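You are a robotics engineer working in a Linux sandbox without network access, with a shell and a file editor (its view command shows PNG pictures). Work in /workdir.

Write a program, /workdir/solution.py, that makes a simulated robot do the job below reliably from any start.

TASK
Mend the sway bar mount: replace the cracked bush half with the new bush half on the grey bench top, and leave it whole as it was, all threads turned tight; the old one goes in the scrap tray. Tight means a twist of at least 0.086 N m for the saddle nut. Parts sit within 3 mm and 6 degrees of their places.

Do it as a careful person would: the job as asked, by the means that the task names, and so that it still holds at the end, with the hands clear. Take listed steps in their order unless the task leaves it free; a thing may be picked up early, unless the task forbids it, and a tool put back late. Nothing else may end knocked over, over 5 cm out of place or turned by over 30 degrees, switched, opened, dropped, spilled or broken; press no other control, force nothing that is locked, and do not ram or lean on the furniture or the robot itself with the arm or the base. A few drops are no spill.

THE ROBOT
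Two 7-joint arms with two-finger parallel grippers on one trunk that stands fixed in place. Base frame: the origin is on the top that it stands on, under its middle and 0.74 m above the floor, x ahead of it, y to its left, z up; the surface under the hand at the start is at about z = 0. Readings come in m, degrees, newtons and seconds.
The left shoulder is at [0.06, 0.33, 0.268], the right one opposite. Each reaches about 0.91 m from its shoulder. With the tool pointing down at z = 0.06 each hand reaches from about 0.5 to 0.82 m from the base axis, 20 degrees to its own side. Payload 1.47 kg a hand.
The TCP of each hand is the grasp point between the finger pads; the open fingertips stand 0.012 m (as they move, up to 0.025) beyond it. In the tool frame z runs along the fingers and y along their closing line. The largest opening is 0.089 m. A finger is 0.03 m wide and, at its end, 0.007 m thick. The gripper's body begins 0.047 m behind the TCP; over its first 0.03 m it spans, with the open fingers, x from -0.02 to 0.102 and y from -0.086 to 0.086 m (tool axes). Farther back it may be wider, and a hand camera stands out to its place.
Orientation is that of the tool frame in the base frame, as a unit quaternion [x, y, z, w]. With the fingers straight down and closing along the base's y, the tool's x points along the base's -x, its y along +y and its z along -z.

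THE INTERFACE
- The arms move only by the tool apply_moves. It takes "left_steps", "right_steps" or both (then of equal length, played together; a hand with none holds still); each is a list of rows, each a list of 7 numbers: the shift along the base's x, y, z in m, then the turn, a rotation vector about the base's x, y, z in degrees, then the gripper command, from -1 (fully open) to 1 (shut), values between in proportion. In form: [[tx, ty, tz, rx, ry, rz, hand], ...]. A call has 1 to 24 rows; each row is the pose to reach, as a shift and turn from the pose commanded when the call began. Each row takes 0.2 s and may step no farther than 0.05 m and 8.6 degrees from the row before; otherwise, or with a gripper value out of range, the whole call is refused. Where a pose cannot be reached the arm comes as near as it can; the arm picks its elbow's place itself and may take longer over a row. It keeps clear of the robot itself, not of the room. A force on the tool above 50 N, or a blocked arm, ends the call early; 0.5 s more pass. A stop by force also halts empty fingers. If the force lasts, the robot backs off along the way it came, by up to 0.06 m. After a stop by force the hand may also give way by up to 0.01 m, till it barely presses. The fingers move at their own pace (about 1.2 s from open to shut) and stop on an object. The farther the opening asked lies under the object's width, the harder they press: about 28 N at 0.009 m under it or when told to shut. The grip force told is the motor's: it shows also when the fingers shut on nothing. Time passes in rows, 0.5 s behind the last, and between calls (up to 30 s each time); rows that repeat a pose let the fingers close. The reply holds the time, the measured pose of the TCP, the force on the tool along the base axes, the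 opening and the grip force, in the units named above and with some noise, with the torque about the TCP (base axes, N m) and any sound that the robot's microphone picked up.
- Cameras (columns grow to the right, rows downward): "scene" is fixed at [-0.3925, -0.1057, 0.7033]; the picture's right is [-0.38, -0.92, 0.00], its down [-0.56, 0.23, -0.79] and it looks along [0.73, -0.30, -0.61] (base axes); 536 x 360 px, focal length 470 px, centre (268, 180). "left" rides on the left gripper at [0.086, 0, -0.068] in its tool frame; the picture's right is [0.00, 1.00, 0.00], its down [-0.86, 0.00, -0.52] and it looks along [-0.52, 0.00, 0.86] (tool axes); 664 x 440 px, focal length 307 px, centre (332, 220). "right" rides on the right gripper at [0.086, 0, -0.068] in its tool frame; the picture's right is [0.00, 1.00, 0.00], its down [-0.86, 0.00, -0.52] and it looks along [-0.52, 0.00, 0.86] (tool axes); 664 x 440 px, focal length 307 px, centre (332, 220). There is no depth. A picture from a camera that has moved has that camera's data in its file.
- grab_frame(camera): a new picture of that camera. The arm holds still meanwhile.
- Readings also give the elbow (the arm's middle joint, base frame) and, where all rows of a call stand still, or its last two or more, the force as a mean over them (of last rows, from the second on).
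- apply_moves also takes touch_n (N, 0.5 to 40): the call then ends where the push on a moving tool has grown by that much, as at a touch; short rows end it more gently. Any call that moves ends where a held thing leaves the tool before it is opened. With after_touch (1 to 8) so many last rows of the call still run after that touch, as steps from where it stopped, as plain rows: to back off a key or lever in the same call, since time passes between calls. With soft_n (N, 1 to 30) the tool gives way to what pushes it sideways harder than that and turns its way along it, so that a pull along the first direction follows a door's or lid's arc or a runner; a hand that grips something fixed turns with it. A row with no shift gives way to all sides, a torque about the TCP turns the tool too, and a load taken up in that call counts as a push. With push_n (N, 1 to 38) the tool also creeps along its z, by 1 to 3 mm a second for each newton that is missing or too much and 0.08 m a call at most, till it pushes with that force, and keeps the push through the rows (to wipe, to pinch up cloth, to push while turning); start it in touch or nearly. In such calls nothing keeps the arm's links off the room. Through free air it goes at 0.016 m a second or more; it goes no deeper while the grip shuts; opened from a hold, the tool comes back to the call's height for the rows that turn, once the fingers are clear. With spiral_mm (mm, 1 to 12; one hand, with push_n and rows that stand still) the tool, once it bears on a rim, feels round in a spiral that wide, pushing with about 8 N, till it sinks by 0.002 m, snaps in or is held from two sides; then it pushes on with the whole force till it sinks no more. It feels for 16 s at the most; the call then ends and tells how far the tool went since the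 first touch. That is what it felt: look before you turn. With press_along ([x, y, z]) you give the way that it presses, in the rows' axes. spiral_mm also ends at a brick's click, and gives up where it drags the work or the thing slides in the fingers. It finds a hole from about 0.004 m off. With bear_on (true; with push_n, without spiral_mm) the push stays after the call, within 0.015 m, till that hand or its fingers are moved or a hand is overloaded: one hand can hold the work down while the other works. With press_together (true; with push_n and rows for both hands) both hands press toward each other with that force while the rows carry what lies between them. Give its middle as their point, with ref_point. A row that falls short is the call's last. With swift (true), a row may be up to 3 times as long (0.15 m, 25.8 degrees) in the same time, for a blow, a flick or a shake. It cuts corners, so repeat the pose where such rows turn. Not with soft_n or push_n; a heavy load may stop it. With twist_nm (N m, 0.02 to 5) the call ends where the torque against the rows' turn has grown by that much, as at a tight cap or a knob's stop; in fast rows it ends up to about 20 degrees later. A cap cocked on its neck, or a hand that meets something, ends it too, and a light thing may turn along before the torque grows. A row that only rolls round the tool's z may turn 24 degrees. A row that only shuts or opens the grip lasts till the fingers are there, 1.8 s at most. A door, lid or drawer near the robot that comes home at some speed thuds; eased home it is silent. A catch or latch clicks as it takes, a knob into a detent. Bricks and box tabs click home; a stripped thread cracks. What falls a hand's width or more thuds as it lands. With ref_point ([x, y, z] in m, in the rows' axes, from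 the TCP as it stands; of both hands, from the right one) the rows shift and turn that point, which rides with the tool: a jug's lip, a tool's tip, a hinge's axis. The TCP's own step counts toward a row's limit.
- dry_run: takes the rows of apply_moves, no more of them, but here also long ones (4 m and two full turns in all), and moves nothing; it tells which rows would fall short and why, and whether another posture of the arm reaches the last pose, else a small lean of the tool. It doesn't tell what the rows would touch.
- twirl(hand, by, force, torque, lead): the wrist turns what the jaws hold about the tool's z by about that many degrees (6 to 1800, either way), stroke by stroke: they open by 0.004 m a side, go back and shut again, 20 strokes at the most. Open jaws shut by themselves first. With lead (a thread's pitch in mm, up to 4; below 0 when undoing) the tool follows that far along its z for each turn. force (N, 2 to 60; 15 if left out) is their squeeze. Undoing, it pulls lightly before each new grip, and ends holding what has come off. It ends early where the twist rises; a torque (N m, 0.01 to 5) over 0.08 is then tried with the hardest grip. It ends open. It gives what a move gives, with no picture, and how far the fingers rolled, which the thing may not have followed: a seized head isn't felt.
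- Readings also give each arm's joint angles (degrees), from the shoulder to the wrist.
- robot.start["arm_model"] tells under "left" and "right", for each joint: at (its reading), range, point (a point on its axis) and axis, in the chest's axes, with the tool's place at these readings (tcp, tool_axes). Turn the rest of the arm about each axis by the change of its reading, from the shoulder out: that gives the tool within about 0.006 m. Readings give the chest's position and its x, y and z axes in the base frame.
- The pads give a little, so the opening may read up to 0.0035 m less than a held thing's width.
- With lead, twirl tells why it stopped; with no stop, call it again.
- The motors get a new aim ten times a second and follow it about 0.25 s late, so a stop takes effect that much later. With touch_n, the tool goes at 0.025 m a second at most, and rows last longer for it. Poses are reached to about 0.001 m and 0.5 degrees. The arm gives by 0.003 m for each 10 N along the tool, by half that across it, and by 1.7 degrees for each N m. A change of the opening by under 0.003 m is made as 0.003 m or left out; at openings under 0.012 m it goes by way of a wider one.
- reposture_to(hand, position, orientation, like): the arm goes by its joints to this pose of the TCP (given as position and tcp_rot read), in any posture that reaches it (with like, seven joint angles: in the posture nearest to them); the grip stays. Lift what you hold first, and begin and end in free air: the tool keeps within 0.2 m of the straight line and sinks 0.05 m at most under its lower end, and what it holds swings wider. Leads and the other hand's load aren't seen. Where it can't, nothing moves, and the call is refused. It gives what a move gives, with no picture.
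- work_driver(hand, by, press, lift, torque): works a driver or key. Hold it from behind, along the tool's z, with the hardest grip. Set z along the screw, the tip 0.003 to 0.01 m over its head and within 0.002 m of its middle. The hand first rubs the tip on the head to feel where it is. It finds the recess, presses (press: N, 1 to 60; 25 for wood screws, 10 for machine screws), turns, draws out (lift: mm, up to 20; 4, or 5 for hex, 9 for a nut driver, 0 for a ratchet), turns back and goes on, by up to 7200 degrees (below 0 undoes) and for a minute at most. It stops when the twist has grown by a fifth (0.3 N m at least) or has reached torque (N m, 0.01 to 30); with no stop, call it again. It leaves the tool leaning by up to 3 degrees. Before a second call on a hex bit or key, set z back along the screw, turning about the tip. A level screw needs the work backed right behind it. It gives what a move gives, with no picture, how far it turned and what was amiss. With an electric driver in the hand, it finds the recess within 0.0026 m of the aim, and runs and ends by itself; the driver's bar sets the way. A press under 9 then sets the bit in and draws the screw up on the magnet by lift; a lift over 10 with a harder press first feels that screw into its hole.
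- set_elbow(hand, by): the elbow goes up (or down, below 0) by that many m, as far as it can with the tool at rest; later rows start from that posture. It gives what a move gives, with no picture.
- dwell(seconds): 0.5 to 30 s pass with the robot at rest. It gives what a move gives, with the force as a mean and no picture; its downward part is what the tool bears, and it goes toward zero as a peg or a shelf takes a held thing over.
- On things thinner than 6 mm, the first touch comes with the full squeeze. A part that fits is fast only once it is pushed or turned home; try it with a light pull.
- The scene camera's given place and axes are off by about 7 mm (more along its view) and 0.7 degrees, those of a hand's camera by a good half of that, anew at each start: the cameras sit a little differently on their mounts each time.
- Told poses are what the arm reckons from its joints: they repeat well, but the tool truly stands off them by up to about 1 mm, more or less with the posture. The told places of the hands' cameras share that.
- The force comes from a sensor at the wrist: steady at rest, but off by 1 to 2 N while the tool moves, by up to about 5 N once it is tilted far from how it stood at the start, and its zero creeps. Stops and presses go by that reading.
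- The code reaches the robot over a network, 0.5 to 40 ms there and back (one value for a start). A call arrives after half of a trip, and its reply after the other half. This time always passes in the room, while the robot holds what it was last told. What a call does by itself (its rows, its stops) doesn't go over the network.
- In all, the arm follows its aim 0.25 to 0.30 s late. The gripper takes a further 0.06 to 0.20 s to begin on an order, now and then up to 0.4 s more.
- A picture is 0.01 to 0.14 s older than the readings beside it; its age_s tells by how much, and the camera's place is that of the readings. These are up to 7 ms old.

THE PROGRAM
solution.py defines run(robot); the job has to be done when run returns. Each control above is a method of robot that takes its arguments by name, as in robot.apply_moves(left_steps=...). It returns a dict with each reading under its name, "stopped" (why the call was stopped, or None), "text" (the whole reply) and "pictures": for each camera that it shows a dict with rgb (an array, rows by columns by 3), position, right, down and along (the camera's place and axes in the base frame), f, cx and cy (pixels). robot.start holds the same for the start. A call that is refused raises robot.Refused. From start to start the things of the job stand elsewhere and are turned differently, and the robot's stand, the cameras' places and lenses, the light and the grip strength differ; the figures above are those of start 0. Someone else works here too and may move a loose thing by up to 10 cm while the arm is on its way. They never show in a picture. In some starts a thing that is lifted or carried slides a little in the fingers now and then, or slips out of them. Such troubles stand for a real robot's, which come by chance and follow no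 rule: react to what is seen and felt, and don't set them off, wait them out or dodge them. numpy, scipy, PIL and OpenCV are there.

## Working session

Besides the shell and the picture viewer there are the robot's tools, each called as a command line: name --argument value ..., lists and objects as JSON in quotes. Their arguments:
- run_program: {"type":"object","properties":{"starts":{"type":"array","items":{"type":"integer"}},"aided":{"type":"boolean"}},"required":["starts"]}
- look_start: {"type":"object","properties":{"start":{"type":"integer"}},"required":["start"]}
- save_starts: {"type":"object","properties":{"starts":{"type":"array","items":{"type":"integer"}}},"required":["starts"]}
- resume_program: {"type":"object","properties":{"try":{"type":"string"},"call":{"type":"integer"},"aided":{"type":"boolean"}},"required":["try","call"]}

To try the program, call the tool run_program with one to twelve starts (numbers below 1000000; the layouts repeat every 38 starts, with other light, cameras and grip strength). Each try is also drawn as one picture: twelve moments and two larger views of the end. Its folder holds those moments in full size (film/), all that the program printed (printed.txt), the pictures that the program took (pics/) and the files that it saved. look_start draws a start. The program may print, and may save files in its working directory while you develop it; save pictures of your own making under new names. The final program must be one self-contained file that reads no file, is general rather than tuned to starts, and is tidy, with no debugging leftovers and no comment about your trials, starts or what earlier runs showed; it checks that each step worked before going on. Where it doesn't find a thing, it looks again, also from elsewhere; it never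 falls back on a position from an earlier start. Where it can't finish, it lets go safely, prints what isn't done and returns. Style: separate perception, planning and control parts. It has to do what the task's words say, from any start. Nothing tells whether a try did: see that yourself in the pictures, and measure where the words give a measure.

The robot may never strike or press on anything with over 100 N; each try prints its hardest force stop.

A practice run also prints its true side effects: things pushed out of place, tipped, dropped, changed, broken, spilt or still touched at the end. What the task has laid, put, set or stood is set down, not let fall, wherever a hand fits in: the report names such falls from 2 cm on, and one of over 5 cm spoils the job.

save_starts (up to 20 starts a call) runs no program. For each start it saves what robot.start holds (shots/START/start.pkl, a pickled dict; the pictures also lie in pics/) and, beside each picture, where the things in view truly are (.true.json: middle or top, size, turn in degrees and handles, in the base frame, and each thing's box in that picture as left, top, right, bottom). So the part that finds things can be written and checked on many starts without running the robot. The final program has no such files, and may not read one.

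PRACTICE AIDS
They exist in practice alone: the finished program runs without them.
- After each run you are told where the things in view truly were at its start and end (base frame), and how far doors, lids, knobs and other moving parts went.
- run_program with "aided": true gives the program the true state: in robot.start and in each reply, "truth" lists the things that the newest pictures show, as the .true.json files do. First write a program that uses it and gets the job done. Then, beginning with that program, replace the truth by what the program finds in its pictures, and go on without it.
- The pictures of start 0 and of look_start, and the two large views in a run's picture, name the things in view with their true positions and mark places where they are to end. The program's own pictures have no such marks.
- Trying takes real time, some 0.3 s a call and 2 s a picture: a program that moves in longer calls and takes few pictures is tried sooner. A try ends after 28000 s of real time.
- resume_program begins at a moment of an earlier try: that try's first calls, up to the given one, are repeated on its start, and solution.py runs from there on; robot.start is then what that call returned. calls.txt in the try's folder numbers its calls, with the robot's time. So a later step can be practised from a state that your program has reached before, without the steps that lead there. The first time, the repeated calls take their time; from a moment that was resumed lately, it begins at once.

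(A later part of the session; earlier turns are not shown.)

```bash
cd /workdir && cat src/a_base.py src/c_parts.py src/ee_scene.py
```

```text
import copy
import itertools
import math
from contextlib import suppress
from functools import partial
from typing import NamedTuple

import cv2
import numpy as np
from scipy import ndimage
from scipy.optimize import least_squares
from scipy.spatial import ConvexHull
from scipy.spatial.transform import Rotation as Rot

UP = np.array([0.0, 0.0, 1.0])
FULL_OPENING = 0.0889


class Mishap(Exception):
    """A step went wrong in a way that a new try may mend."""


class Trouble(Exception):
    """The job cannot go on."""


def wrap(angle, period=360.0):
    return (angle + period / 2) % period - period / 2


def heading(yaw):
    return np.array([math.cos(math.radians(yaw)), math.sin(math.radians(yaw)), 0.0])


def bearing(vector):
    return math.degrees(math.atan2(vector[1], vector[0]))


def at_height(point, z):
    return np.array([point[0], point[1], z])


def turned(axis, angle):
    return Rot.from_euler(axis, angle, degrees=True).as_matrix()


def pose_of(position, frame=None):
    pose = np.eye(4)
    pose[:3, 3] = position
    if frame is not None:
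        pose[:3, :3] = frame
    return pose


def placed(pose, points):
    return np.asarray(points) @ pose[:3, :3].T + pose[:3, 3]


def turn_between(first, second):
    """The rotation vector, in degrees, that takes one pose's or frame's axes to another's."""
    return Rot.from_matrix(second[:3, :3] @ first[:3, :3].T).as_rotvec(degrees=True)


def nudged(pose, step):
    """A pose shifted by step[:3] and turned about its own origin by step[3:] (radians)."""
    return pose_of(pose[:3, 3] + step[:3], Rot.from_rotvec(step[3:]).as_matrix() @ pose[:3, :3])


def levelled(pose):
    """A pose set upright on the bench."""
    return pose_of(at_height(pose[:3, 3], 0), turned('z', bearing(pose[:, 0])))


def pointing_down(yaw):
    """The tool frame with the fingers down and the camera toward this yaw."""
    x = heading(yaw)
    return np.column_stack([x, np.cross(-UP, x), -UP])


def tip_reach(opening):
    """How far the fingertips stand beyond the TCP."""
    return float(np.interp(opening, [0.0, 0.017, 0.032, 0.044, 0.052, 0.07, FULL_OPENING],
                           [0.0250, 0.0255, 0.0249, 0.0238, 0.0227, 0.0186, 0.0125]))


# ---------------------------------------------------------------------------- the things of the job

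STUD_X = 0.066
STUD_TOP = 0.063
SPLIT_Z = 0.0487
PITCH = 0.0015
NUT_FLATS = 0.017
TRAY_FLOOR = 0.004
POST_RADIUS = 0.065


def bush_half(colour):
    """The origin is on the bore's axis, which is y; the bore opens upward."""
    def profile(width, top):
        return mirrored([(width - 0.0068, -0.0287), (width, -0.0219), (width, top), (0.0196, top)]
                        + arc(0.0196, -15, -90, 6))
    flanges = [Prism(profile(0.0324, 0), 'y', (side * 0.0169, side * 0.0219), colour) for side in (-1, 1)]
    return Shape([Prism(profile(0.0291, -0.0002), 'y', (-0.0169, 0.0169), colour)] + flanges, 0.003)


def bar_stub():
    collars = [Prism(hexagon(0.0457), 'y', (side * 0.0239, side * 0.0305)) for side in (-1, 1)]
    return Shape([Prism(circle(0.0188, count=24), 'y', (-0.0619, 0.0619), 'dark', [circle(0.0151)])] + collars, 0.003)


def saddle_clamp():
    hump = mirrored([(0.0246, 0.0339), (0.0346, 0.0239), (0.0346, 0), (0.0297, 0), (0.0297, 0.022), (0.0227, 0.0291)])
    ears = [Prism(np.add(rectangle(0.0236, 0.016), (side * 0.0582, 0)), 'z', (0, 0.0046), 'brass',
                  [circle(0.0061, (side * STUD_X, 0), 16)]) for side in (-1, 1)]
    return Shape([Prism(hump, 'y', (-0.016, 0.016), 'brass')] + ears, 0.003)


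def saddle_nut():
    """The origin is under the flange; two flats face along x."""
    bore = [circle(0.0052, count=16)]
    return Shape([Prism(circle(0.0105), 'z', (0, 0.002), None, bore),
                  Prism(hexagon(NUT_FLATS, 30), 'z', (0.002, 0.0125), None, bore)], 0.0015)


def mount_stand():
    """The bolted plate with its seat and studs; x runs through the studs and y along the bar."""
    block = mirrored([(0.084, 0.005), (0.084, 0.0486), (0.03, 0.0486), (0.03, 0.027), (0.023, 0.02)])
    prisms = [Prism(rectangle(0.1113, 0.0338), 'z', (0, 0.005), 'dark'), Prism(block, 'y', (-0.0158, 0.0158), 'dark')]
    for side in (-1, 1):
        prisms.append(Prism(circle(0.0045, (side * STUD_X, 0), 16), 'z', (0.0486, STUD_TOP), 'brass'))
        for bolt in ((side * 0.1001, -0.0203), (side * 0.1001, 0.0203)):
            prisms.append(Prism(circle(0.0073, bolt, 16), 'z', (0.005, 0.006)))
            prisms.append(Prism(hexagon(0.01, 30, bolt), 'z', (0.006, 0.0124)))
    stand = Shape(prisms, 0.004)
    towers = [np.add(rectangle(0.027, 0.0243), (side * 0.057, 0.0243)) for side in (-1, 1)]
    stand.pieces[1:2] = [Hull(Prism(part, 'y', (-0.0158, 0.0158)).corners()) for part in towers + [rectangle(0.03, 0.02)]]
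    return stand


def scrap_tray():
    """It is seen by its outer outline alone, but is hollow to the hand."""
    def rounded(half_x, half_y, radius=0.012):
        return mirrored(arc(radius, -90, 0, 4, (half_x - radius, radius - half_y))
                        + arc(radius, 0, 90, 4, (half_x - radius, half_y - radius)))
    tray = Shape([Prism(rounded(0.075, 0.06), 'z', (0.0285, 0.03), 'yellow'),
                  Prism(rounded(0.07, 0.055), 'z', (0, 0.0285), 'yellow')], 0.005)
    tray.prisms = [Prism(rectangle(0.065, 0.05), 'z', (0, TRAY_FLOOR - 0.001))]
    for side in (-1, 1):
        tray.prisms.append(Prism(np.add(rectangle(0.002, 0.05), (side * 0.068, 0)), 'z', (0, 0.03)))
        tray.prisms.append(Prism(np.add(rectangle(0.065, 0.002), (0, side * 0.053)), 'z', (0, 0.03)))
    tray.pieces = [Hull(prism.corners()) for prism in tray.prisms]
    return tray


def leaflet():
    """A wedge whose printed face looks along -y, with the print's grid and its boldest drawings."""
    def patch(x, y, half_x, half_y):
        return np.array(rectangle(half_x, half_y)) + (x, y)
    grid = [patch(x, y, 0.05, 0.066) for x, y in ((-0.15, 0.073), (-0.05, 0.205), (0.05, 0.073), (0.15, 0.205))]
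    drawings = [(-0.05, 0.2, 'red'), (0.152, 0.207, 'red'), (-0.158, 0.203, 'dark'), (0.152, 0.062, 'brass')]
    face = Shape([Prism(patch(0, 0.151, 0.21, 0.151), 'z', (-0.002, 0), None, grid)], 0.012)
    marks = Shape([Prism(patch(x, y, 0.02, 0.008), 'z', (0, 0.0005), colour) for x, y, colour in drawings], 0.003)
    back = Shape([Prism([(-0.09, 0), (0.0965, 0), (0.06, 0.26)], 'x', (-0.21, 0.21))], 0.05)
    for unseen in (marks, back):
        unseen.edges, unseen.sharp = unseen.edges[:0], unseen.sharp[:0]
    lean = pose_of((0, -0.0965, 0.002), turned('x', 60))
    return Assembly([(face, lean), (marks, lean), (back, np.eye(4))])


def finger_shape(opening):
    """A little more than the two fingers fill, in the tool's frame."""
    tip, inner = tip_reach(opening) + 0.001, opening / 2 - 0.0005
    profile = [(inner, tip), (inner + 0.009, tip), (inner + 0.014, tip - 0.031), (inner + 0.03, tip - 0.051),
               (0.076, -0.055), (0.076, -0.07), (inner, -0.07)]
    return Shape([Prism([(side * y, z) for y, z in profile], 'x', (-0.016, 0.016)) for side in (-1, 1)], 0.05)


def finger_ends():
    """The outline of the open fingers' ends, as the hand's camera sees it."""
    inner = FULL_OPENING / 2
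    profile = [(inner, -0.06), (inner, 0.0105), (0.0522, 0.0108), (0.0522, -0.005), (0.0531, -0.006), (0.0531, -0.06)]
    ends = Shape([Prism([(side * y, z) for y, z in profile], 'x', (-0.014, 0.015), 'dark') for side in (-1, 1)], 0.001)
    ends.edges = ends.edges[ends.edges[:, 0, 2] > -0.022]
    ends.sharp = np.zeros(len(ends.edges), bool)
    return ends


class Grip(NamedTuple):
    """A way to hold a part, in its own frame."""
    axis: tuple              # the closing line
    width: float
    depth: float             # how far beyond the grip's centre the fingertips go
    tilts: tuple = (0, 180)  # how far from upright the part may lie
    rise: float = 0.0        # how far the grip's centre is over the part's middle
    lean: float = 0.0        # the hand's lean, either way, at which it holds best


class Kind(NamedTuple):
    shape: Shape
    colour: str
    twins: list       # turns after which it looks the same
    rests: list       # the ways in which it can lie on the bench
    grips: list       # the preferred one first
    squash: float = 1.0  # the share of its width that is left if it gives in a grip
    spin: tuple = (0, 0, 0)  # the axis about which it may turn in its seat


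X, Y, Z = np.eye(3)
UPRIGHT, OVERTURNED = np.eye(3), turned('y', 180)
HALF_TURNS = [UPRIGHT, turned('z', 180)]
HALF_RESTS = [UPRIGHT, OVERTURNED, turned('x', 90), turned('y', 90)]
ALONG_BORE, ACROSS_BORE = Grip(Y, 0.0438, 0.012), Grip(X, 0.0582, 0.008)
BY_THE_RIMS = Grip(X, 0.0582, -0.006, (0, 8))  # shallow, to keep the fingers above the seat's walls
BY_THE_COLLARS = Grip(Y, 0.061, -0.0185, lean=30)  # over a corner, where they stand out farthest from the tube
RED_HALF = bush_half('red')
NUT = Kind(saddle_nut(), None, [turned('z', 60 * k) for k in range(6)],
           [UPRIGHT, OVERTURNED, turned('y', 101), turned('y', 95) @ turned('z', 30)],
           [Grip(heading(60 * k), NUT_FLATS, 0.0028, (0, 45)) for k in range(3)]
           + [Grip(heading(30 * k), 0.021, 0.006, (45, 180), -0.005) for k in range(6)], spin=Z)
KINDS = {
    'stand': Kind(mount_stand(), 'dark', HALF_TURNS, [UPRIGHT], []),
    'tray': Kind(scrap_tray(), 'yellow', HALF_TURNS, [UPRIGHT], []),
    'leaflet': Kind(leaflet(), 'red', [UPRIGHT], [UPRIGHT], []),
    'cracked half': Kind(bush_half('brown'), 'brown', HALF_TURNS, HALF_RESTS, [ALONG_BORE, ACROSS_BORE], 0.7),
    'new half': Kind(RED_HALF, 'red', HALF_TURNS, HALF_RESTS, [BY_THE_RIMS, ACROSS_BORE, ALONG_BORE], 0.7),
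    'upper half': Kind(RED_HALF, 'red', HALF_TURNS, HALF_RESTS, [ACROSS_BORE, ALONG_BORE], 0.7),
    'bar': Kind(bar_stub(), 'dark', [flip @ turned('y', 60 * k) for flip in HALF_TURNS for k in range(6)],
                [UPRIGHT], [BY_THE_COLLARS], spin=Y),
    'clamp': Kind(saddle_clamp(), 'brass', HALF_TURNS, [UPRIGHT, turned('x', 90), OVERTURNED],
                  [Grip(X, 0.0692, 0.0068, (0, 45)), Grip(Y, 0.032, 0.0068), Grip(X, 0.0692, 0.0068, (45, 135), 0.008),
                   Grip(Z, 0.0048, 0.0068, (45, 135), 0.0145)]),
    'first nut': NUT,
    'second nut': NUT,
}
SEATS = {
    'stand': np.eye(4),
    'cracked half': pose_of((0, 0, SPLIT_Z)),
    'new half': pose_of((0, 0, SPLIT_Z)),
    'bar': pose_of((0, 0, 0.0481)),
    'upper half': pose_of((0, 0, SPLIT_Z), OVERTURNED),
    'clamp': pose_of((0, 0, 0.049)),
    'first nut': pose_of((-STUD_X, 0, 0.0537)),
    'second nut': pose_of((STUD_X, 0, 0.0537)),
}
NUTS = ['first nut', 'second nut']
FITTED = [name for name in SEATS if name != 'new half']
LANDMARKS = ['stand', 'cracked half', 'clamp'] + NUTS  # the parts that neither give nor roll once they are seated
WHOLE_MOUNT = Kind(Assembly([(KINDS[name].shape, SEATS[name]) for name in FITTED]), 'brass', HALF_TURNS, [UPRIGHT], [])
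FINGER_ENDS = finger_ends()
POST = Shape([Prism(circle(POST_RADIUS, count=12), 'z', (0, 0.03)), Prism(circle(0.048, count=12), 'z', (0.03, 0.12))], 0.05)


def tilt_of(pose):
    return math.degrees(math.acos(np.clip(pose[2, 2], -1, 1)))


def nearest_twin(kind, pose, like):
    """Of the poses in which the thing looks the same, the one turned most like another."""
    twin = max(kind.twins, key=lambda turn: np.trace(like[:3, :3].T @ pose[:3, :3] @ turn))
    return pose @ pose_of((0, 0, 0), twin)


def misfit(kind, pose, goal):
    """How far a thing is from a goal pose, in m and in degrees."""
    pose = nearest_twin(kind, pose, goal)
    shift = placed(pose, kind.shape.middle) - placed(goal, kind.shape.middle)
    turn, spin = turn_between(goal, pose), goal[:3, :3] @ kind.spin
    return np.linalg.norm(shift), np.linalg.norm(turn - spin * (spin @ turn))
# ---------------------------------------------------------------------------- perception: the scene

class Scene:
    """Where the things are, as last seen or put."""

    def __init__(self, posts):
        self.posts = posts
        self.poses = {}
        self.camera_error = np.eye(4)
        self.finger_views = []

    def bodies(self, *but):
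        return [(KINDS[name].shape, pose) for name, pose in self.poses.items() if name not in but]

    def clutter(self, *but):
        return self.bodies(*but) + [(POST, pose_of(post)) for post in self.posts]

    def seat(self, name):
        return self.poses['stand'] @ SEATS[name]

    def middle(self, name):
        return placed(self.poses[name], KINDS[name].shape.middle)

    def is_over_tray(self, point):
        offset = placed(np.linalg.inv(self.poses['tray']), point)
        return abs(offset[0]) < 0.065 and abs(offset[1]) < 0.05

    def lies_in_tray(self, name):
        """Whether a thing lies on the tray's floor, with no part of it over the rim."""
        corners = placed(np.linalg.inv(self.poses['tray']) @ self.poses[name], KINDS[name].shape.corners)
        return bool((np.abs(corners[:, :2]) < (0.073, 0.058)).all() and corners[:, 2].min() < TRAY_FLOOR + 0.003)

    def off_seat(self, name):
        """The shift (m) and turn (degrees) of a part from its seat, in the mount's axes."""
        kind, seat, axes = KINDS[name], self.seat(name), self.poses['stand'][:3, :3]
        pose = nearest_twin(kind, self.poses[name], seat)
        return (placed(pose, kind.shape.middle) - placed(seat, kind.shape.middle)) @ axes, turn_between(seat, pose) @ axes

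    def is_seated(self, name):
        """A part may lie a little low, since the new half gives under the bar's weight."""
        shift, turn = self.off_seat(name)
        lean = np.linalg.norm(turn * (1 - np.array(KINDS[name].spin)))
        return bool(np.linalg.norm(shift[:2]) < 0.0018 and -0.0036 < shift[2] < 0.002 and lean < 4)

    def is_in_mount(self, name):
        """Whether a part is at its place in the mount, however it is turned."""
        return name in SEATS and bool(np.linalg.norm(self.off_seat(name)[0]) < 0.012)

    def is_on_stud(self, name):
        return name in NUTS and bool(np.linalg.norm((self.poses[name] - self.seat(name))[:2, 3]) < 0.003)

    def set_mount(self, pose):
        self.poses.update({name: pose @ SEATS[name] for name in FITTED})

    def see_fingers(self, pictures):
        """Sets the camera's error, roughly, from the pictures that show the open fingers best."""
        views = sorted(map(find_fingers, pictures), key=lambda view: -view[1].score)
        self.finger_views = [view for view in views[:2] if view[1].score > SURE]
        self.camera_error = calibrate(self.finger_views, [], np.eye(4), np.eye(4))[1]
        note('fingers', *[seen for _, seen in views], 1000 * difference(np.eye(4), self.camera_error))
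        for picture in pictures:
            picture.pose = picture.told @ self.camera_error

    def survey(self, pictures, centre, extent):
        """Looks for the mount and the things around it. Gives the names of those not found."""
        self.poses = {}
        self.see_fingers(pictures)
        places = likely_places(WHOLE_MOUNT, pictures, [], centre, extent, 5)
        mount = best_of(find_lying(WHOLE_MOUNT, pictures, [], places))
        note('mount', mount)
        if mount.score < SURE - 0.05:
            return ['mount']
        self.set_mount(nearest_twin(WHOLE_MOUNT, mount.pose, pose_of((0, 0, 0), turned('z', -90))))
        self.calibrate(pictures)
        others = ['leaflet', 'tray', 'new half']
        for name in others:
            if name == 'leaflet':
                seen = find_leaflet(pictures, self.poses['stand'], self.bodies())
            else:
                places = likely_places(KINDS[name], pictures, self.clutter(), centre, extent, 4)
                seen = best_of(find_lying(KINDS[name], pictures, self.bodies(), places))
            note(name, seen)
            if seen.score > SURE:
                self.poses[name] = seen.pose
        return [name for name in others if name not in self.poses]

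    def calibrate(self, pictures):
        """Sets the mount's pose and the camera's error from close views of the whole mount."""
        others = self.bodies(*FITTED)
        mount, views = self.poses['stand'], []
        for index in 2 * list(range(len(pictures))):
            picture = pictures[index]
            picture.pose = picture.told @ self.camera_error
            seen = find_near(WHOLE_MOUNT, mount, [picture], others, LOOSE, 0.012)
            note('view', seen)
            views = [view for view in views if view[0] is not picture] + [(picture, seen)] * bool(seen.score > SURE)
            if views:
                mount, self.camera_error = calibrate(self.finger_views, views, mount, self.camera_error)
        self.set_mount(levelled(mount))
        return len(views) >= 3

    def accept(self, name, seen, edges=0.58):
        """Takes a sighting for true if enough of its edges show."""
        good = bool(seen.score > SURE and (seen.edges > edges or name == 'tray'))
        if good:
            self.poses[name] = nearest_twin(KINDS[name], seen.pose, self.poses[name])
        return good

    def check(self, name, pictures):
        """Fits a thing where it is thought to be. Tells whether it is there."""
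        if self.is_in_mount(name):
            self.realign(pictures, name)
        others = self.bodies(name)
        if self.is_on_stud(name):
            seen = find_on_stud(self.seat(name), pictures, others)
        else:
            seen = find_near(KINDS[name], self.poses[name], pictures, others, ROLLING if name == 'bar' else LYING)
        note(name, seen)
        return self.accept(name, seen)

    def measure(self, name, pictures):
        """Fits a thing at its seat without taking its height and lean for granted. Tells whether it is there."""
        self.realign(pictures, name)
        shape, others = KINDS[name].shape, self.bodies(name)
        seen = find_in_space(shape, self.poses[name], pictures, others)
        if seen.edges < CLEAR:
            seen = best_of([seen, find_askew(shape, [self.poses[name]], pictures, others)])
        found = self.accept(name, seen)
        note('measured', name, seen, 1000 * self.off_seat(name)[0], self.off_seat(name)[1])
        return found

    def search(self, name, pictures, extent):
        """Looks for a thing that is not where it was thought to be. Tells whether it is found."""
        kind, others, last = KINDS[name], self.bodies(name), self.poses[name]
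        masks = self.clutter(name) if name == 'clamp' else self.clutter(name, 'tray')
        places = likely_places(kind, pictures, masks, self.middle(name), extent, 6)
        if name != 'tray':
            places = [place + TRAY_FLOOR * UP * self.is_over_tray(place) for place in places]
        found = find_lying(kind, pictures, others, places)
        if name in NUTS:
            found.append(find_on_stud(self.seat(name), pictures, others))
        elif name in SEATS:
            found.append(find_near(kind, self.seat(name), pictures, others, ROLLING))
        best = best_possible(kind.shape, found, others)
        if best.edges < CLEAR and name != 'tray' and len(pictures) > 2:
            guesses = [seen.pose for seen in sorted(found, key=lambda seen: -seen.score)[:3]] + [self.seat(name), last]
            found += [find_askew(kind.shape, [guess], pictures, others) for guess in guesses]
            best = best_possible(kind.shape, found, others)
        note('found ' + name, best)
        return self.accept(name, best, 0.58 if len(pictures) > 2 else CLEAR)

    def realign(self, pictures, but):
        """Moves the mount, as it is known, to where these pictures show it: the arm's error is not alike everywhere."""
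        stand, slack = self.poses['stand'], np.array([0.002, 0.002, 3e-4, 0.003, 0.003, 0.005])
        back = np.linalg.inv(stand)
        names = [name for name in LANDMARKS if name != but and self.is_seated(name)]
        whole = Assembly([(KINDS[name].shape, back @ self.poses[name]) for name in names])
        seen = search(whole, [levelled(stand)], pictures, self.bodies(*names), lattice((0.004, 0.004, 0), 0.001), 0.001, slack)
        note('stand', seen, 1000 * difference(stand, seen.pose))
        if seen.score > SURE - 0.1:
            self.poses.update({name: seen.pose @ back @ self.poses[name] for name in SEATS if self.is_in_mount(name)})
```

```bash
cd /workdir && cat src/f_plan.py src/ff_moves.py
```

```text
# ---------------------------------------------------------------------------- planning: paths

def tool_yaw(pose):
    """The yaw of a tool that points more or less down, taken from its closing line."""
    return bearing(pose[:3, 1]) + 90


def raised(pose, by):
    return pose_of(pose[:3, 3] + by * UP, pose[:3, :3])


def spun(pose, pivot, angle):
    """A pose turned about the plumb line through a point."""
    return pose_of(pivot, turned('z', angle)) @ pose_of(-pivot) @ pose


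def sweep(pose, pivot, angle, step=24.0, rise=0.0):
    """The poses after this one on a screw about the plumb line through a point."""
    shares = np.linspace(0, 1, 1 + math.ceil(abs(angle) / step))[1:]
    return [raised(spun(pose, pivot, share * angle), share * rise) for share in shares]


def rolled(tool, angle):
    """A tool pose turned about the tool's own axis, anticlockwise as seen from above."""
    return tool @ pose_of((0, 0, 0), turned('z', -angle))


def rolling(tool, angle, step=24.0):
    return [rolled(tool, part) for part in np.linspace(0, angle, 1 + math.ceil(abs(angle) / step - 1e-6))[1:]]


def between(first, second, share):
    return nudged(first, share * difference(first, second))


def filled(poses, step, angle):
    """The poses after the first, with as many in between as keep the steps this small."""
    rows = []
    for first, second in zip(poses, poses[1:]):
        change = difference(first, second)
        count = max(1, math.ceil(max(np.linalg.norm(change[:3]) / step, math.degrees(np.linalg.norm(change[3:])) / angle)))
        rows += [between(first, second, (k + 1) / count) for k in range(count)]
    return rows


def thinned(poses, most=24):
    """The few poses after the first that trace the same path."""
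    poses = list(poses)
    while len(poses) > 2:
        points = np.array([pose[:3, 3] for pose in poses])
        frames = Rot.from_matrix(np.array([pose[:3, :3] for pose in poses]))
        chords = points[2:] - points[:-2]
        shares = ((points[1:-1] - points[:-2]) * chords).sum(1) / ((chords ** 2).sum(1) + 1e-12)
        bends = np.linalg.norm(points[:-2] + np.clip(shares, 0, 1)[:, None] * chords - points[1:-1], axis=1)
        turns = (frames[2:] * frames[:-2].inv()).magnitude()
        losses = bends + 0.002 * turns + (turns > 1.6)
        if len(poses) <= most + 1 and losses.min() > 0.002:
            break
        del poses[1 + losses.argmin()]
    return poses[1:]


def hand_balls(opening):
    """Balls (x, y, z, radius) in the tool's frame that hold the fingers, the gripper, its camera and the wrist."""
    tip, side = tip_reach(opening) - 0.004, opening / 2 + 0.0055
    balls = [(x, way * side, tip, 0.005) for x in (-0.012, 0, 0.012) for way in (-1, 1)]
    balls += [(0, way * (side + 0.0095), tip - 0.03, 0.016) for way in (-1, 1)]
    balls += [(0, y, -0.066, 0.024) for y in (-0.064, -0.03, 0, 0.03, 0.064)]
    balls += [(0.085, y, z, 0.024) for y in (-0.025, 0.025) for z in (-0.068, -0.1)]
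    balls += [(x, y, -0.26, 0.065) for x, y in circle(0.1, count=8)]
    return np.array(balls + [(0, 0, -0.12, 0.055), (0, 0, -0.19, 0.06)])


def shape_balls(shape, pose):
    points = placed(pose, np.vstack([shape.corners, shape.faces[::5, 0]]))
    return np.column_stack([points, np.zeros(len(points))])


def lifts_needed(poses, balls, bodies, margin):
    """How far each pose has to be raised for its balls to pass over the bench and the bodies' hulls by a margin."""
    points = np.array([placed(pose, balls[:, :3]) for pose in poses])
    lifts = (balls[:, 3] + margin - points[..., 2]).max(1)
    for shape, pose in bodies:
        near = np.linalg.norm((points - pose[:3, 3])[..., :2], axis=2) < shape.radius + balls[:, 3] + 2 * margin
        normals = shape.planes[:, :3] @ pose[:3, :3].T
        room = (np.broadcast_to(balls[:, 3], near.shape)[near] + margin)[:, None] - shape.planes[:, 3] \
            - (points[near] - pose[:3, 3]) @ normals.T
        slopes = np.where(np.abs(normals[:, 2]) < 1e-4, 1e-4, normals[:, 2])
        top = np.where(slopes > 0, room / slopes, np.inf).min(1)
        bottom = np.where(slopes < 0, room / slopes, -np.inf).max(1)
        needs = np.full(near.shape, -np.inf)
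        needs[near] = np.where(top > bottom, top, -np.inf)
        lifts = np.maximum(lifts, needs.max(1))
    return lifts


def ground_tracks(column, start, goal):
    """Ways over the bench from one point to another that keep off the arm's own column."""
    (near, first), (far, last) = [(np.linalg.norm((p - column)[:2]), bearing(p - column)) for p in (start, goal)]
    last = first + wrap(last - first)
    corners = [[]]
    if abs(last - first) > 10:
        corners += [[(radius, first), (radius, last)] for radius in (min(near, far), max(near, far), 0.19, 0.3)]
    for via in corners:
        stops = np.array([(near, first), *via, (far, last)])
        track = [stops[0]]
        for a, b in zip(stops, stops[1:]):
            length = math.hypot(b[0] - a[0], math.radians(b[1] - a[1]) * max(a[0], b[0]))
            track += list(np.linspace(a, b, 1 + math.ceil(length / 0.012))[1:])
        yield np.array(track)


def level_route(arm, start, wound, goal, track):
    """Poses along a track that roll the hand the way that unwinds it."""
    roll = arm.mirror * (arm.strain(goal) - wound)
    count = max(len(track), 2 + int(abs(roll) / 8))
    shares = np.linspace(0, 1, count)
    radii, bearings = (np.interp(shares, np.linspace(0, 1, len(track)), track[:, k]) for k in (0, 1))
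    leans = [pose_of((0, 0, pose[2, 3]), pointing_down(tool_yaw(pose)).T @ pose[:3, :3]) for pose in (start, goal)]
    route = []
    for share, radius, azimuth in zip(shares, radii, bearings):
        lean = between(*leans, share)
        yaw = tool_yaw(start) + azimuth - bearings[0] + share * roll
        route.append(pose_of(arm.column + radius * heading(azimuth) + lean[:3, 3], pointing_down(yaw) @ lean[:3, :3]))
    return route


def routes(arm, start, wound, goal, needs, posts=(), berth=0.0):
    """Paths from one tool pose to above another, the best first.

    Needs tells how far poses have to be raised. The paths keep a berth from the posts, or what their ends have.
    """
    found = []
    for track in ground_tracks(arm.column, start[:3, 3], goal[:3, 3]):
        route = level_route(arm, start, wound, goal, track)
        gaps = [np.linalg.norm([pose[:2, 3] - post[:2] for pose in route], axis=1) for post in posts]
        if all(gap.min() > min(berth, gap[0], gap[-1]) - 0.003 for gap in gaps):
            lifts = ndimage.maximum_filter1d(np.maximum(needs(route), 0), 3)
            found.append((lifts.max() + 0.002 * len(track), [raised(pose, lift) for pose, lift in zip(route, lifts)]))
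    return [route for _, route in sorted(found, key=lambda entry: entry[0])]
# ---------------------------------------------------------------------------- planning: moves

LONG_STROKE, SHORT_STROKE = 120, 60  # degrees that a nut is turned in one grip
GRASP_LEANS = (0, -30, 30, 50)  # degrees about the closing line, above zero as the camera rises
LAYING_LEANS = (-30, 55)
TOPPLE = 22  # degrees through which a part is sure to fall the rest of the way


class Hold(NamedTuple):
    name: str
    grip: Grip
    pose: np.ndarray  # the part's pose in the tool's frame
    squash: float = 1.0  # the share of its width that is left

    @property
    def gape(self):
        """The opening that frees the part."""
        return min(FULL_OPENING, self.grip.width + 0.015)

    def tool_for(self, pose):
        return pose @ np.linalg.inv(self.pose)


class Planner:
    """Chooses grips, places and paths that are clear of the scene and that the arm can follow."""

    def __init__(self, arm, scene):
        self.arm, self.scene = arm, scene
        self.stroke = LONG_STROKE

    def effort(self, tool):
        wrist = placed(tool, (0, 0, -0.2)) - self.arm.column
        closeness = max(0.155 - np.linalg.norm(wrist[:2]), 0)
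        return (self.arm.strain(tool) / 90) ** 2 + (180 - tilt_of(tool)) / 45 + 100 * closeness

    def crowding(self, tool, hold, play=0.0, bare=False):
        """How far the hand would have to be raised there, give or take some play, to be clear of all but its part."""
        pieces = [] if bare else [(piece, pose) for shape, pose in self.scene.bodies(hold.name) for piece in shape.pieces]
        balls = np.vstack([hand_balls(width) for width in (hold.gape, hold.grip.width, hold.grip.width * hold.squash)])
        tools = [pose_of(play * heading(yaw)) @ tool for yaw in range(0, 360, 90 if play else 360)]
        return lifts_needed(tools, balls, pieces, 0.0005).max()

    def grasps(self, name):
        """The clear ways to grip a part where it is, as (cost, tool pose, hold)."""
        kind, pose, found = KINDS[name], self.scene.poses[name], []
        seated = self.scene.is_in_mount(name)
        squash = 1.0 if seated else kind.squash
        for rank, grip in enumerate(kind.grips):
            closing, centre = pose[:3, :3] @ grip.axis, placed(pose, kind.shape.middle + grip.rise * Z)
            if abs(closing[2]) > (0.25 if grip.rise else 0.72) or not grip.tilts[0] <= tilt_of(pose) <= grip.tilts[1]:
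                continue
            down = unit(closing * closing[2] - UP)
            for side, lean in itertools.product((closing, -closing), (0,) if grip is BY_THE_RIMS else GRASP_LEANS):
                frame = np.column_stack([np.cross(side, down), side, down]) @ turned('y', lean)
                for aside in (0,) if grip is BY_THE_RIMS or self.scene.is_on_stud(name) else (0, -0.004, 0.004, -0.009, 0.009):
                    tool = pose_of(centre + frame @ (aside, 0, grip.depth - tip_reach(grip.width)), frame)
                    lift = max(0, self.crowding(tool, Hold(name, grip, None, squash)))
                    if lift < max(0.001, 0.7 * grip.depth):
                        tool = raised(tool, lift)
                        cost = self.effort(tool) + 100 * (lift + abs(aside)) + rank * (kind is not NUT)
                        cost += bool(seated or grip.lean) * abs(abs(lean) - grip.lean) / 6
                        found.append((cost, tool, Hold(name, grip, np.linalg.inv(tool) @ pose, squash)))
                        break
        return sorted(found, key=lambda entry: entry[0])

    def on_seat(self, hold):
        """The tool poses that seat a held part, as (cost, pose). An old part goes back as it was."""
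        kind, found = KINDS[hold.name], []
        if hold.squash < 1 and (hold.grip is ALONG_BORE or abs(hold.pose[:3, 3] @ hold.pose[:3, 1]) > 0.004):
            return []  # a squeezed half goes in only if it is held between its flanges
        for rank, twin in enumerate(kind.twins):
            tool = hold.tool_for(self.scene.seat(hold.name) @ pose_of((0, 0, 0), twin))
            upright = tool[2, 2] < -math.cos(math.radians(12 if kind is NUT else 35))
            if upright and self.crowding(tool, hold) < (0.016 if hold.grip is BY_THE_RIMS else 0.002):
                if kind is NUT:
                    found.append((self.effort(tool) + self.effort(spun(tool, tool[:3, 3], -self.stroke)), tool))
                else:
                    found.append((self.effort(tool) + 2 * (rank > 0 and hold.name in FITTED), tool))
        return sorted(found, key=lambda entry: entry[0])

    def lying_frames(self, hold):
        """Tool frames in which a held part is let go on a level surface, as (cost, frame).

        An upset part is turned toward its right side as far as the hand can lean.
        """
        kind, options = KINDS[hold.name], []
        for rest, twin in itertools.product(kind.rests, kind.twins):
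            frame = rest @ twin @ hold.pose[:3, :3].T
            lean = math.degrees(math.atan2(frame[2, 0], -frame[2, 2]))
            short = np.clip(lean, *LAYING_LEANS) - lean
            if abs(frame[2, 1]) < 0.35 and abs(short) < TOPPLE:
                upright = (rest @ twin)[2] @ SEATS[hold.name][2, :3]
                upset = 1 - (abs(upright) if hold.name == 'cracked half' else upright)
                cost = 6 * upset + 2 * (1 + frame[2, 2]) + abs(frame[2, 1]) + abs(short) / 20
                options.append((cost, frame @ turned('y', short)))
        if not options:
            return []
        cost, frame = min(options, key=lambda entry: entry[0])
        return [(cost, turned('z', yaw) @ frame) for yaw in range(0, 360, 20)]

    def in_tray(self, hold):
        floor = self.scene.poses['tray'][:3, 3] + TRAY_FLOOR * UP
        tools = [hold.tool_for(KINDS[hold.name].shape.resting(floor, frame @ hold.pose[:3, :3]))
                 for _, frame in self.lying_frames(hold)]
        return sorted([(self.effort(tool), tool) for tool in tools], key=lambda entry: entry[0])[:8:2]

    def awkwardness(self, spots):
        """The cost of bench spots that are near a post or the leaflet, or at the end of the arm's range."""
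        offsets = spots - self.arm.column
        radii, azimuths = np.linalg.norm(offsets, axis=1), np.degrees(np.arctan2(offsets[:, 1], offsets[:, 0]))
        shortfalls = [0.23 - radii, radii - 0.44, 0.22 - np.linalg.norm(spots[:, None] - self.scene.posts, axis=2).min(1)]
        if 'leaflet' in self.scene.poses:
            local = placed(np.linalg.inv(self.scene.poses['leaflet']), spots)[:, :2]
            shortfalls.append(0.12 - np.linalg.norm(np.maximum(np.abs(local) - (0.21, 0.07), 0), axis=1))
        overturn = np.maximum(np.abs(self.arm.shoulder_turn(azimuths)) - 140, 0)
        return 25 * np.maximum(shortfalls, 0).sum(0) + 0.01 * overturn ** 2

    def next_grasp(self, name, pose):
        """Roughly the hand's pose for the next grip of a lying part, and the turn after which that is as good again.

        A part on its side has to be taken from where its top points to, or it cannot be set upright.
        """
        kind = KINDS[name]
        top, middle = pose[:3, :3] @ SEATS[name][2, :3], placed(pose, kind.shape.middle)
        if abs(top[2]) < 0.7:
            frame = pointing_down(bearing(-top)) @ turned('y', max(GRASP_LEANS))
            return pose_of(middle - 0.018 * frame[:, 2], frame), 360
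        return pose_of(middle + 0.04 * UP, pointing_down(bearing(pose[:3, :3] @ kind.grips[0].axis) + 90)), 180

    def on_bench(self, hold):
        """Tool poses that lay a held part on a free spot, where its next grip is easy, as (cost, pose)."""
        kind, room = KINDS[hold.name], BenchRoom(self.scene, hold.name)
        shifts = lattice((0.42, 0.42, 0), 0.015)
        spots = shifts + at_height(self.scene.middle(hold.name), 0)
        awkward = 8 * np.linalg.norm(shifts, axis=1) + self.awkwardness(spots)
        usable = (room.at(spots) > 0.027) & (awkward < 12)
        spots, awkward = spots[usable], awkward[usable]
        azimuths = np.array([bearing(spot - self.arm.column) for spot in spots])
        options = []
        for cost, frame in self.lying_frames(hold):
            pose = kind.shape.resting(np.zeros(3), frame @ hold.pose[:3, :3])
            free = room.at(spots[:, None] + shape_balls(kind.shape, pose)[:, :3]).min(1)
            upset = pose[2, :3] @ SEATS[hold.name][2, :3] < 0.7
            grasp, period = self.next_grasp(hold.name, pose)
            strains = self.arm.strain_of(tool_yaw(frame), azimuths), wrap(self.arm.strain_of(tool_yaw(grasp), azimuths), period)
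            costs = cost + awkward + (np.hypot(*strains) / 90) ** 2 + 30 * np.maximum((0.1 if upset else 0.04) - free, 0)
            if upset:
                costs += self.awkwardness(spots + at_height(placed(grasp, (0, 0, -0.15)), 0))
            tools = [hold.tool_for(pose)] + [grasp] * bool(upset)
            tools = [raised(tool, max(self.crowding(tool, hold, bare=True) - 0.0005, 0)) for tool in tools]
            options += [(costs[k], pose_of(spots[k]), tools) for k in np.flatnonzero(free > 0.027)]
        found = []
        for cost, spot, tools in sorted(options, key=lambda entry: entry[0])[:1500]:
            if all(np.linalg.norm((spot @ tools[0] - other)[:3, 3]) > 0.05 for _, other in found) \
                    and all(self.crowding(spot @ tool, hold, 0.006) < 0.001 for tool in tools):
                found.append((cost, spot @ tools[0]))
                if len(found) == 5:
                    break
        return found

    def free_routes(self, goal):
        """Paths of the empty hand to above a pose."""
        balls, bodies = hand_balls(self.arm.asked), self.scene.bodies()

        def needs(poses):
            return np.maximum(lifts_needed(poses, balls, bodies, 0.022), lifts_needed(poses, balls, [], 0.06))
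        return routes(self.arm, self.arm.aim, self.arm.wound, goal, needs)

    def laden_routes(self, start, wound, goal, hold):
        """Paths to above a pose on which a held part just clears what it passes."""
        shape, bodies = KINDS[hold.name].shape, self.scene.bodies(hold.name)
        load, hand = shape_balls(shape, hold.pose), hand_balls(hold.grip.width)

        def needs(poses):
            return np.maximum(lifts_needed(poses, load, bodies, 0.01), lifts_needed(poses, hand, bodies, 0.01))
        return routes(self.arm, start, wound, goal, needs, self.scene.posts, POST_RADIUS + shape.radius + 0.01)

    def route_to(self, goal, beyond=()):
        """A path of the empty hand to above a pose, from which it can go on through further poses."""
        return next((route for route in self.free_routes(goal) if self.arm.can_follow(route + list(beyond))), None)

    def delivery(self, hold, places, start, wound, before=()):
        """The first of the places that a held part can be brought to, and the path to above it."""
        for _, place in places[:5]:
            beyond = [place] + sweep(place, place[:3, 3], -self.stroke) * self.is_on_stud(hold, place)
            for route in self.laden_routes(start, wound, place, hold)[:2]:
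                if self.arm.can_follow(list(before) + route + beyond):
                    return place, route
        return None

    def is_on_stud(self, hold, tool):
        return hold.name in NUTS and bool((tool @ hold.pose)[2, 3] > 0.04)

    def transfer(self, name, places_for):
        """A grasp from which a part can be brought to one of its places: the tool pose, the hold and the path there."""
        options = []
        for cost, tool, hold in self.grasps(name):
            places = places_for(hold)
            if places:
                options.append((cost + places[0][0], tool, hold, places))
        for _, tool, hold, places in sorted(options, key=lambda entry: entry[0])[:14]:
            route = self.route_to(tool, [tool])
            if route and self.delivery(hold, places, tool, self.arm.strain(tool), route + [tool]):
                return tool, hold, route
        return None

    def wrenching(self, name, turn):
        """An upright grasp of a part in the mount from which it can be turned so far."""
        options = [(self.effort(tool) + self.effort(spun(tool, tool[:3, 3], turn)), tool, hold)
                   for _, tool, hold in self.grasps(name) if tool[2, 2] < -0.99]
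        for _, tool, hold in sorted(options, key=lambda entry: entry[0]):
            route = self.route_to(tool, [tool] + sweep(tool, tool[:3, 3], turn))
            if route:
                return tool, hold, route
        return None


class BenchRoom:
    """How far points of the bench are from the things on it and from the rim of where it is known to be."""
    CELL = 0.004

    def __init__(self, scene, but):
        self.back = np.linalg.inv(scene.poses['stand'])
        prints = [placed(self.back @ pose, shape.corners)[:, :2] for shape, pose in scene.clutter(but)]
        known = np.vstack(prints + [[(-0.54, 0), (0.54, 0)]])
        self.low = known.min(0) + 0.04
        size = (known.max(0) - 0.02 - self.low) / self.CELL
        free = np.zeros(size[::-1].astype(int), np.uint8)
        free[1:-1, 1:-1] = 1
        for corners in prints:
            cv2.fillConvexPoly(free, cv2.convexHull(np.round((corners - self.low) / self.CELL).astype(np.int32)), 0)
        self.gaps = cv2.distanceTransform(free, cv2.DIST_L2, 5) * self.CELL

    def at(self, points):
        cells = np.round((placed(self.back, points)[..., :2] - self.low) / self.CELL).astype(int)
        cells = np.clip(cells, 0, np.array(self.gaps.shape[::-1]) - 1)
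        return self.gaps[cells[..., 1], cells[..., 0]]
```

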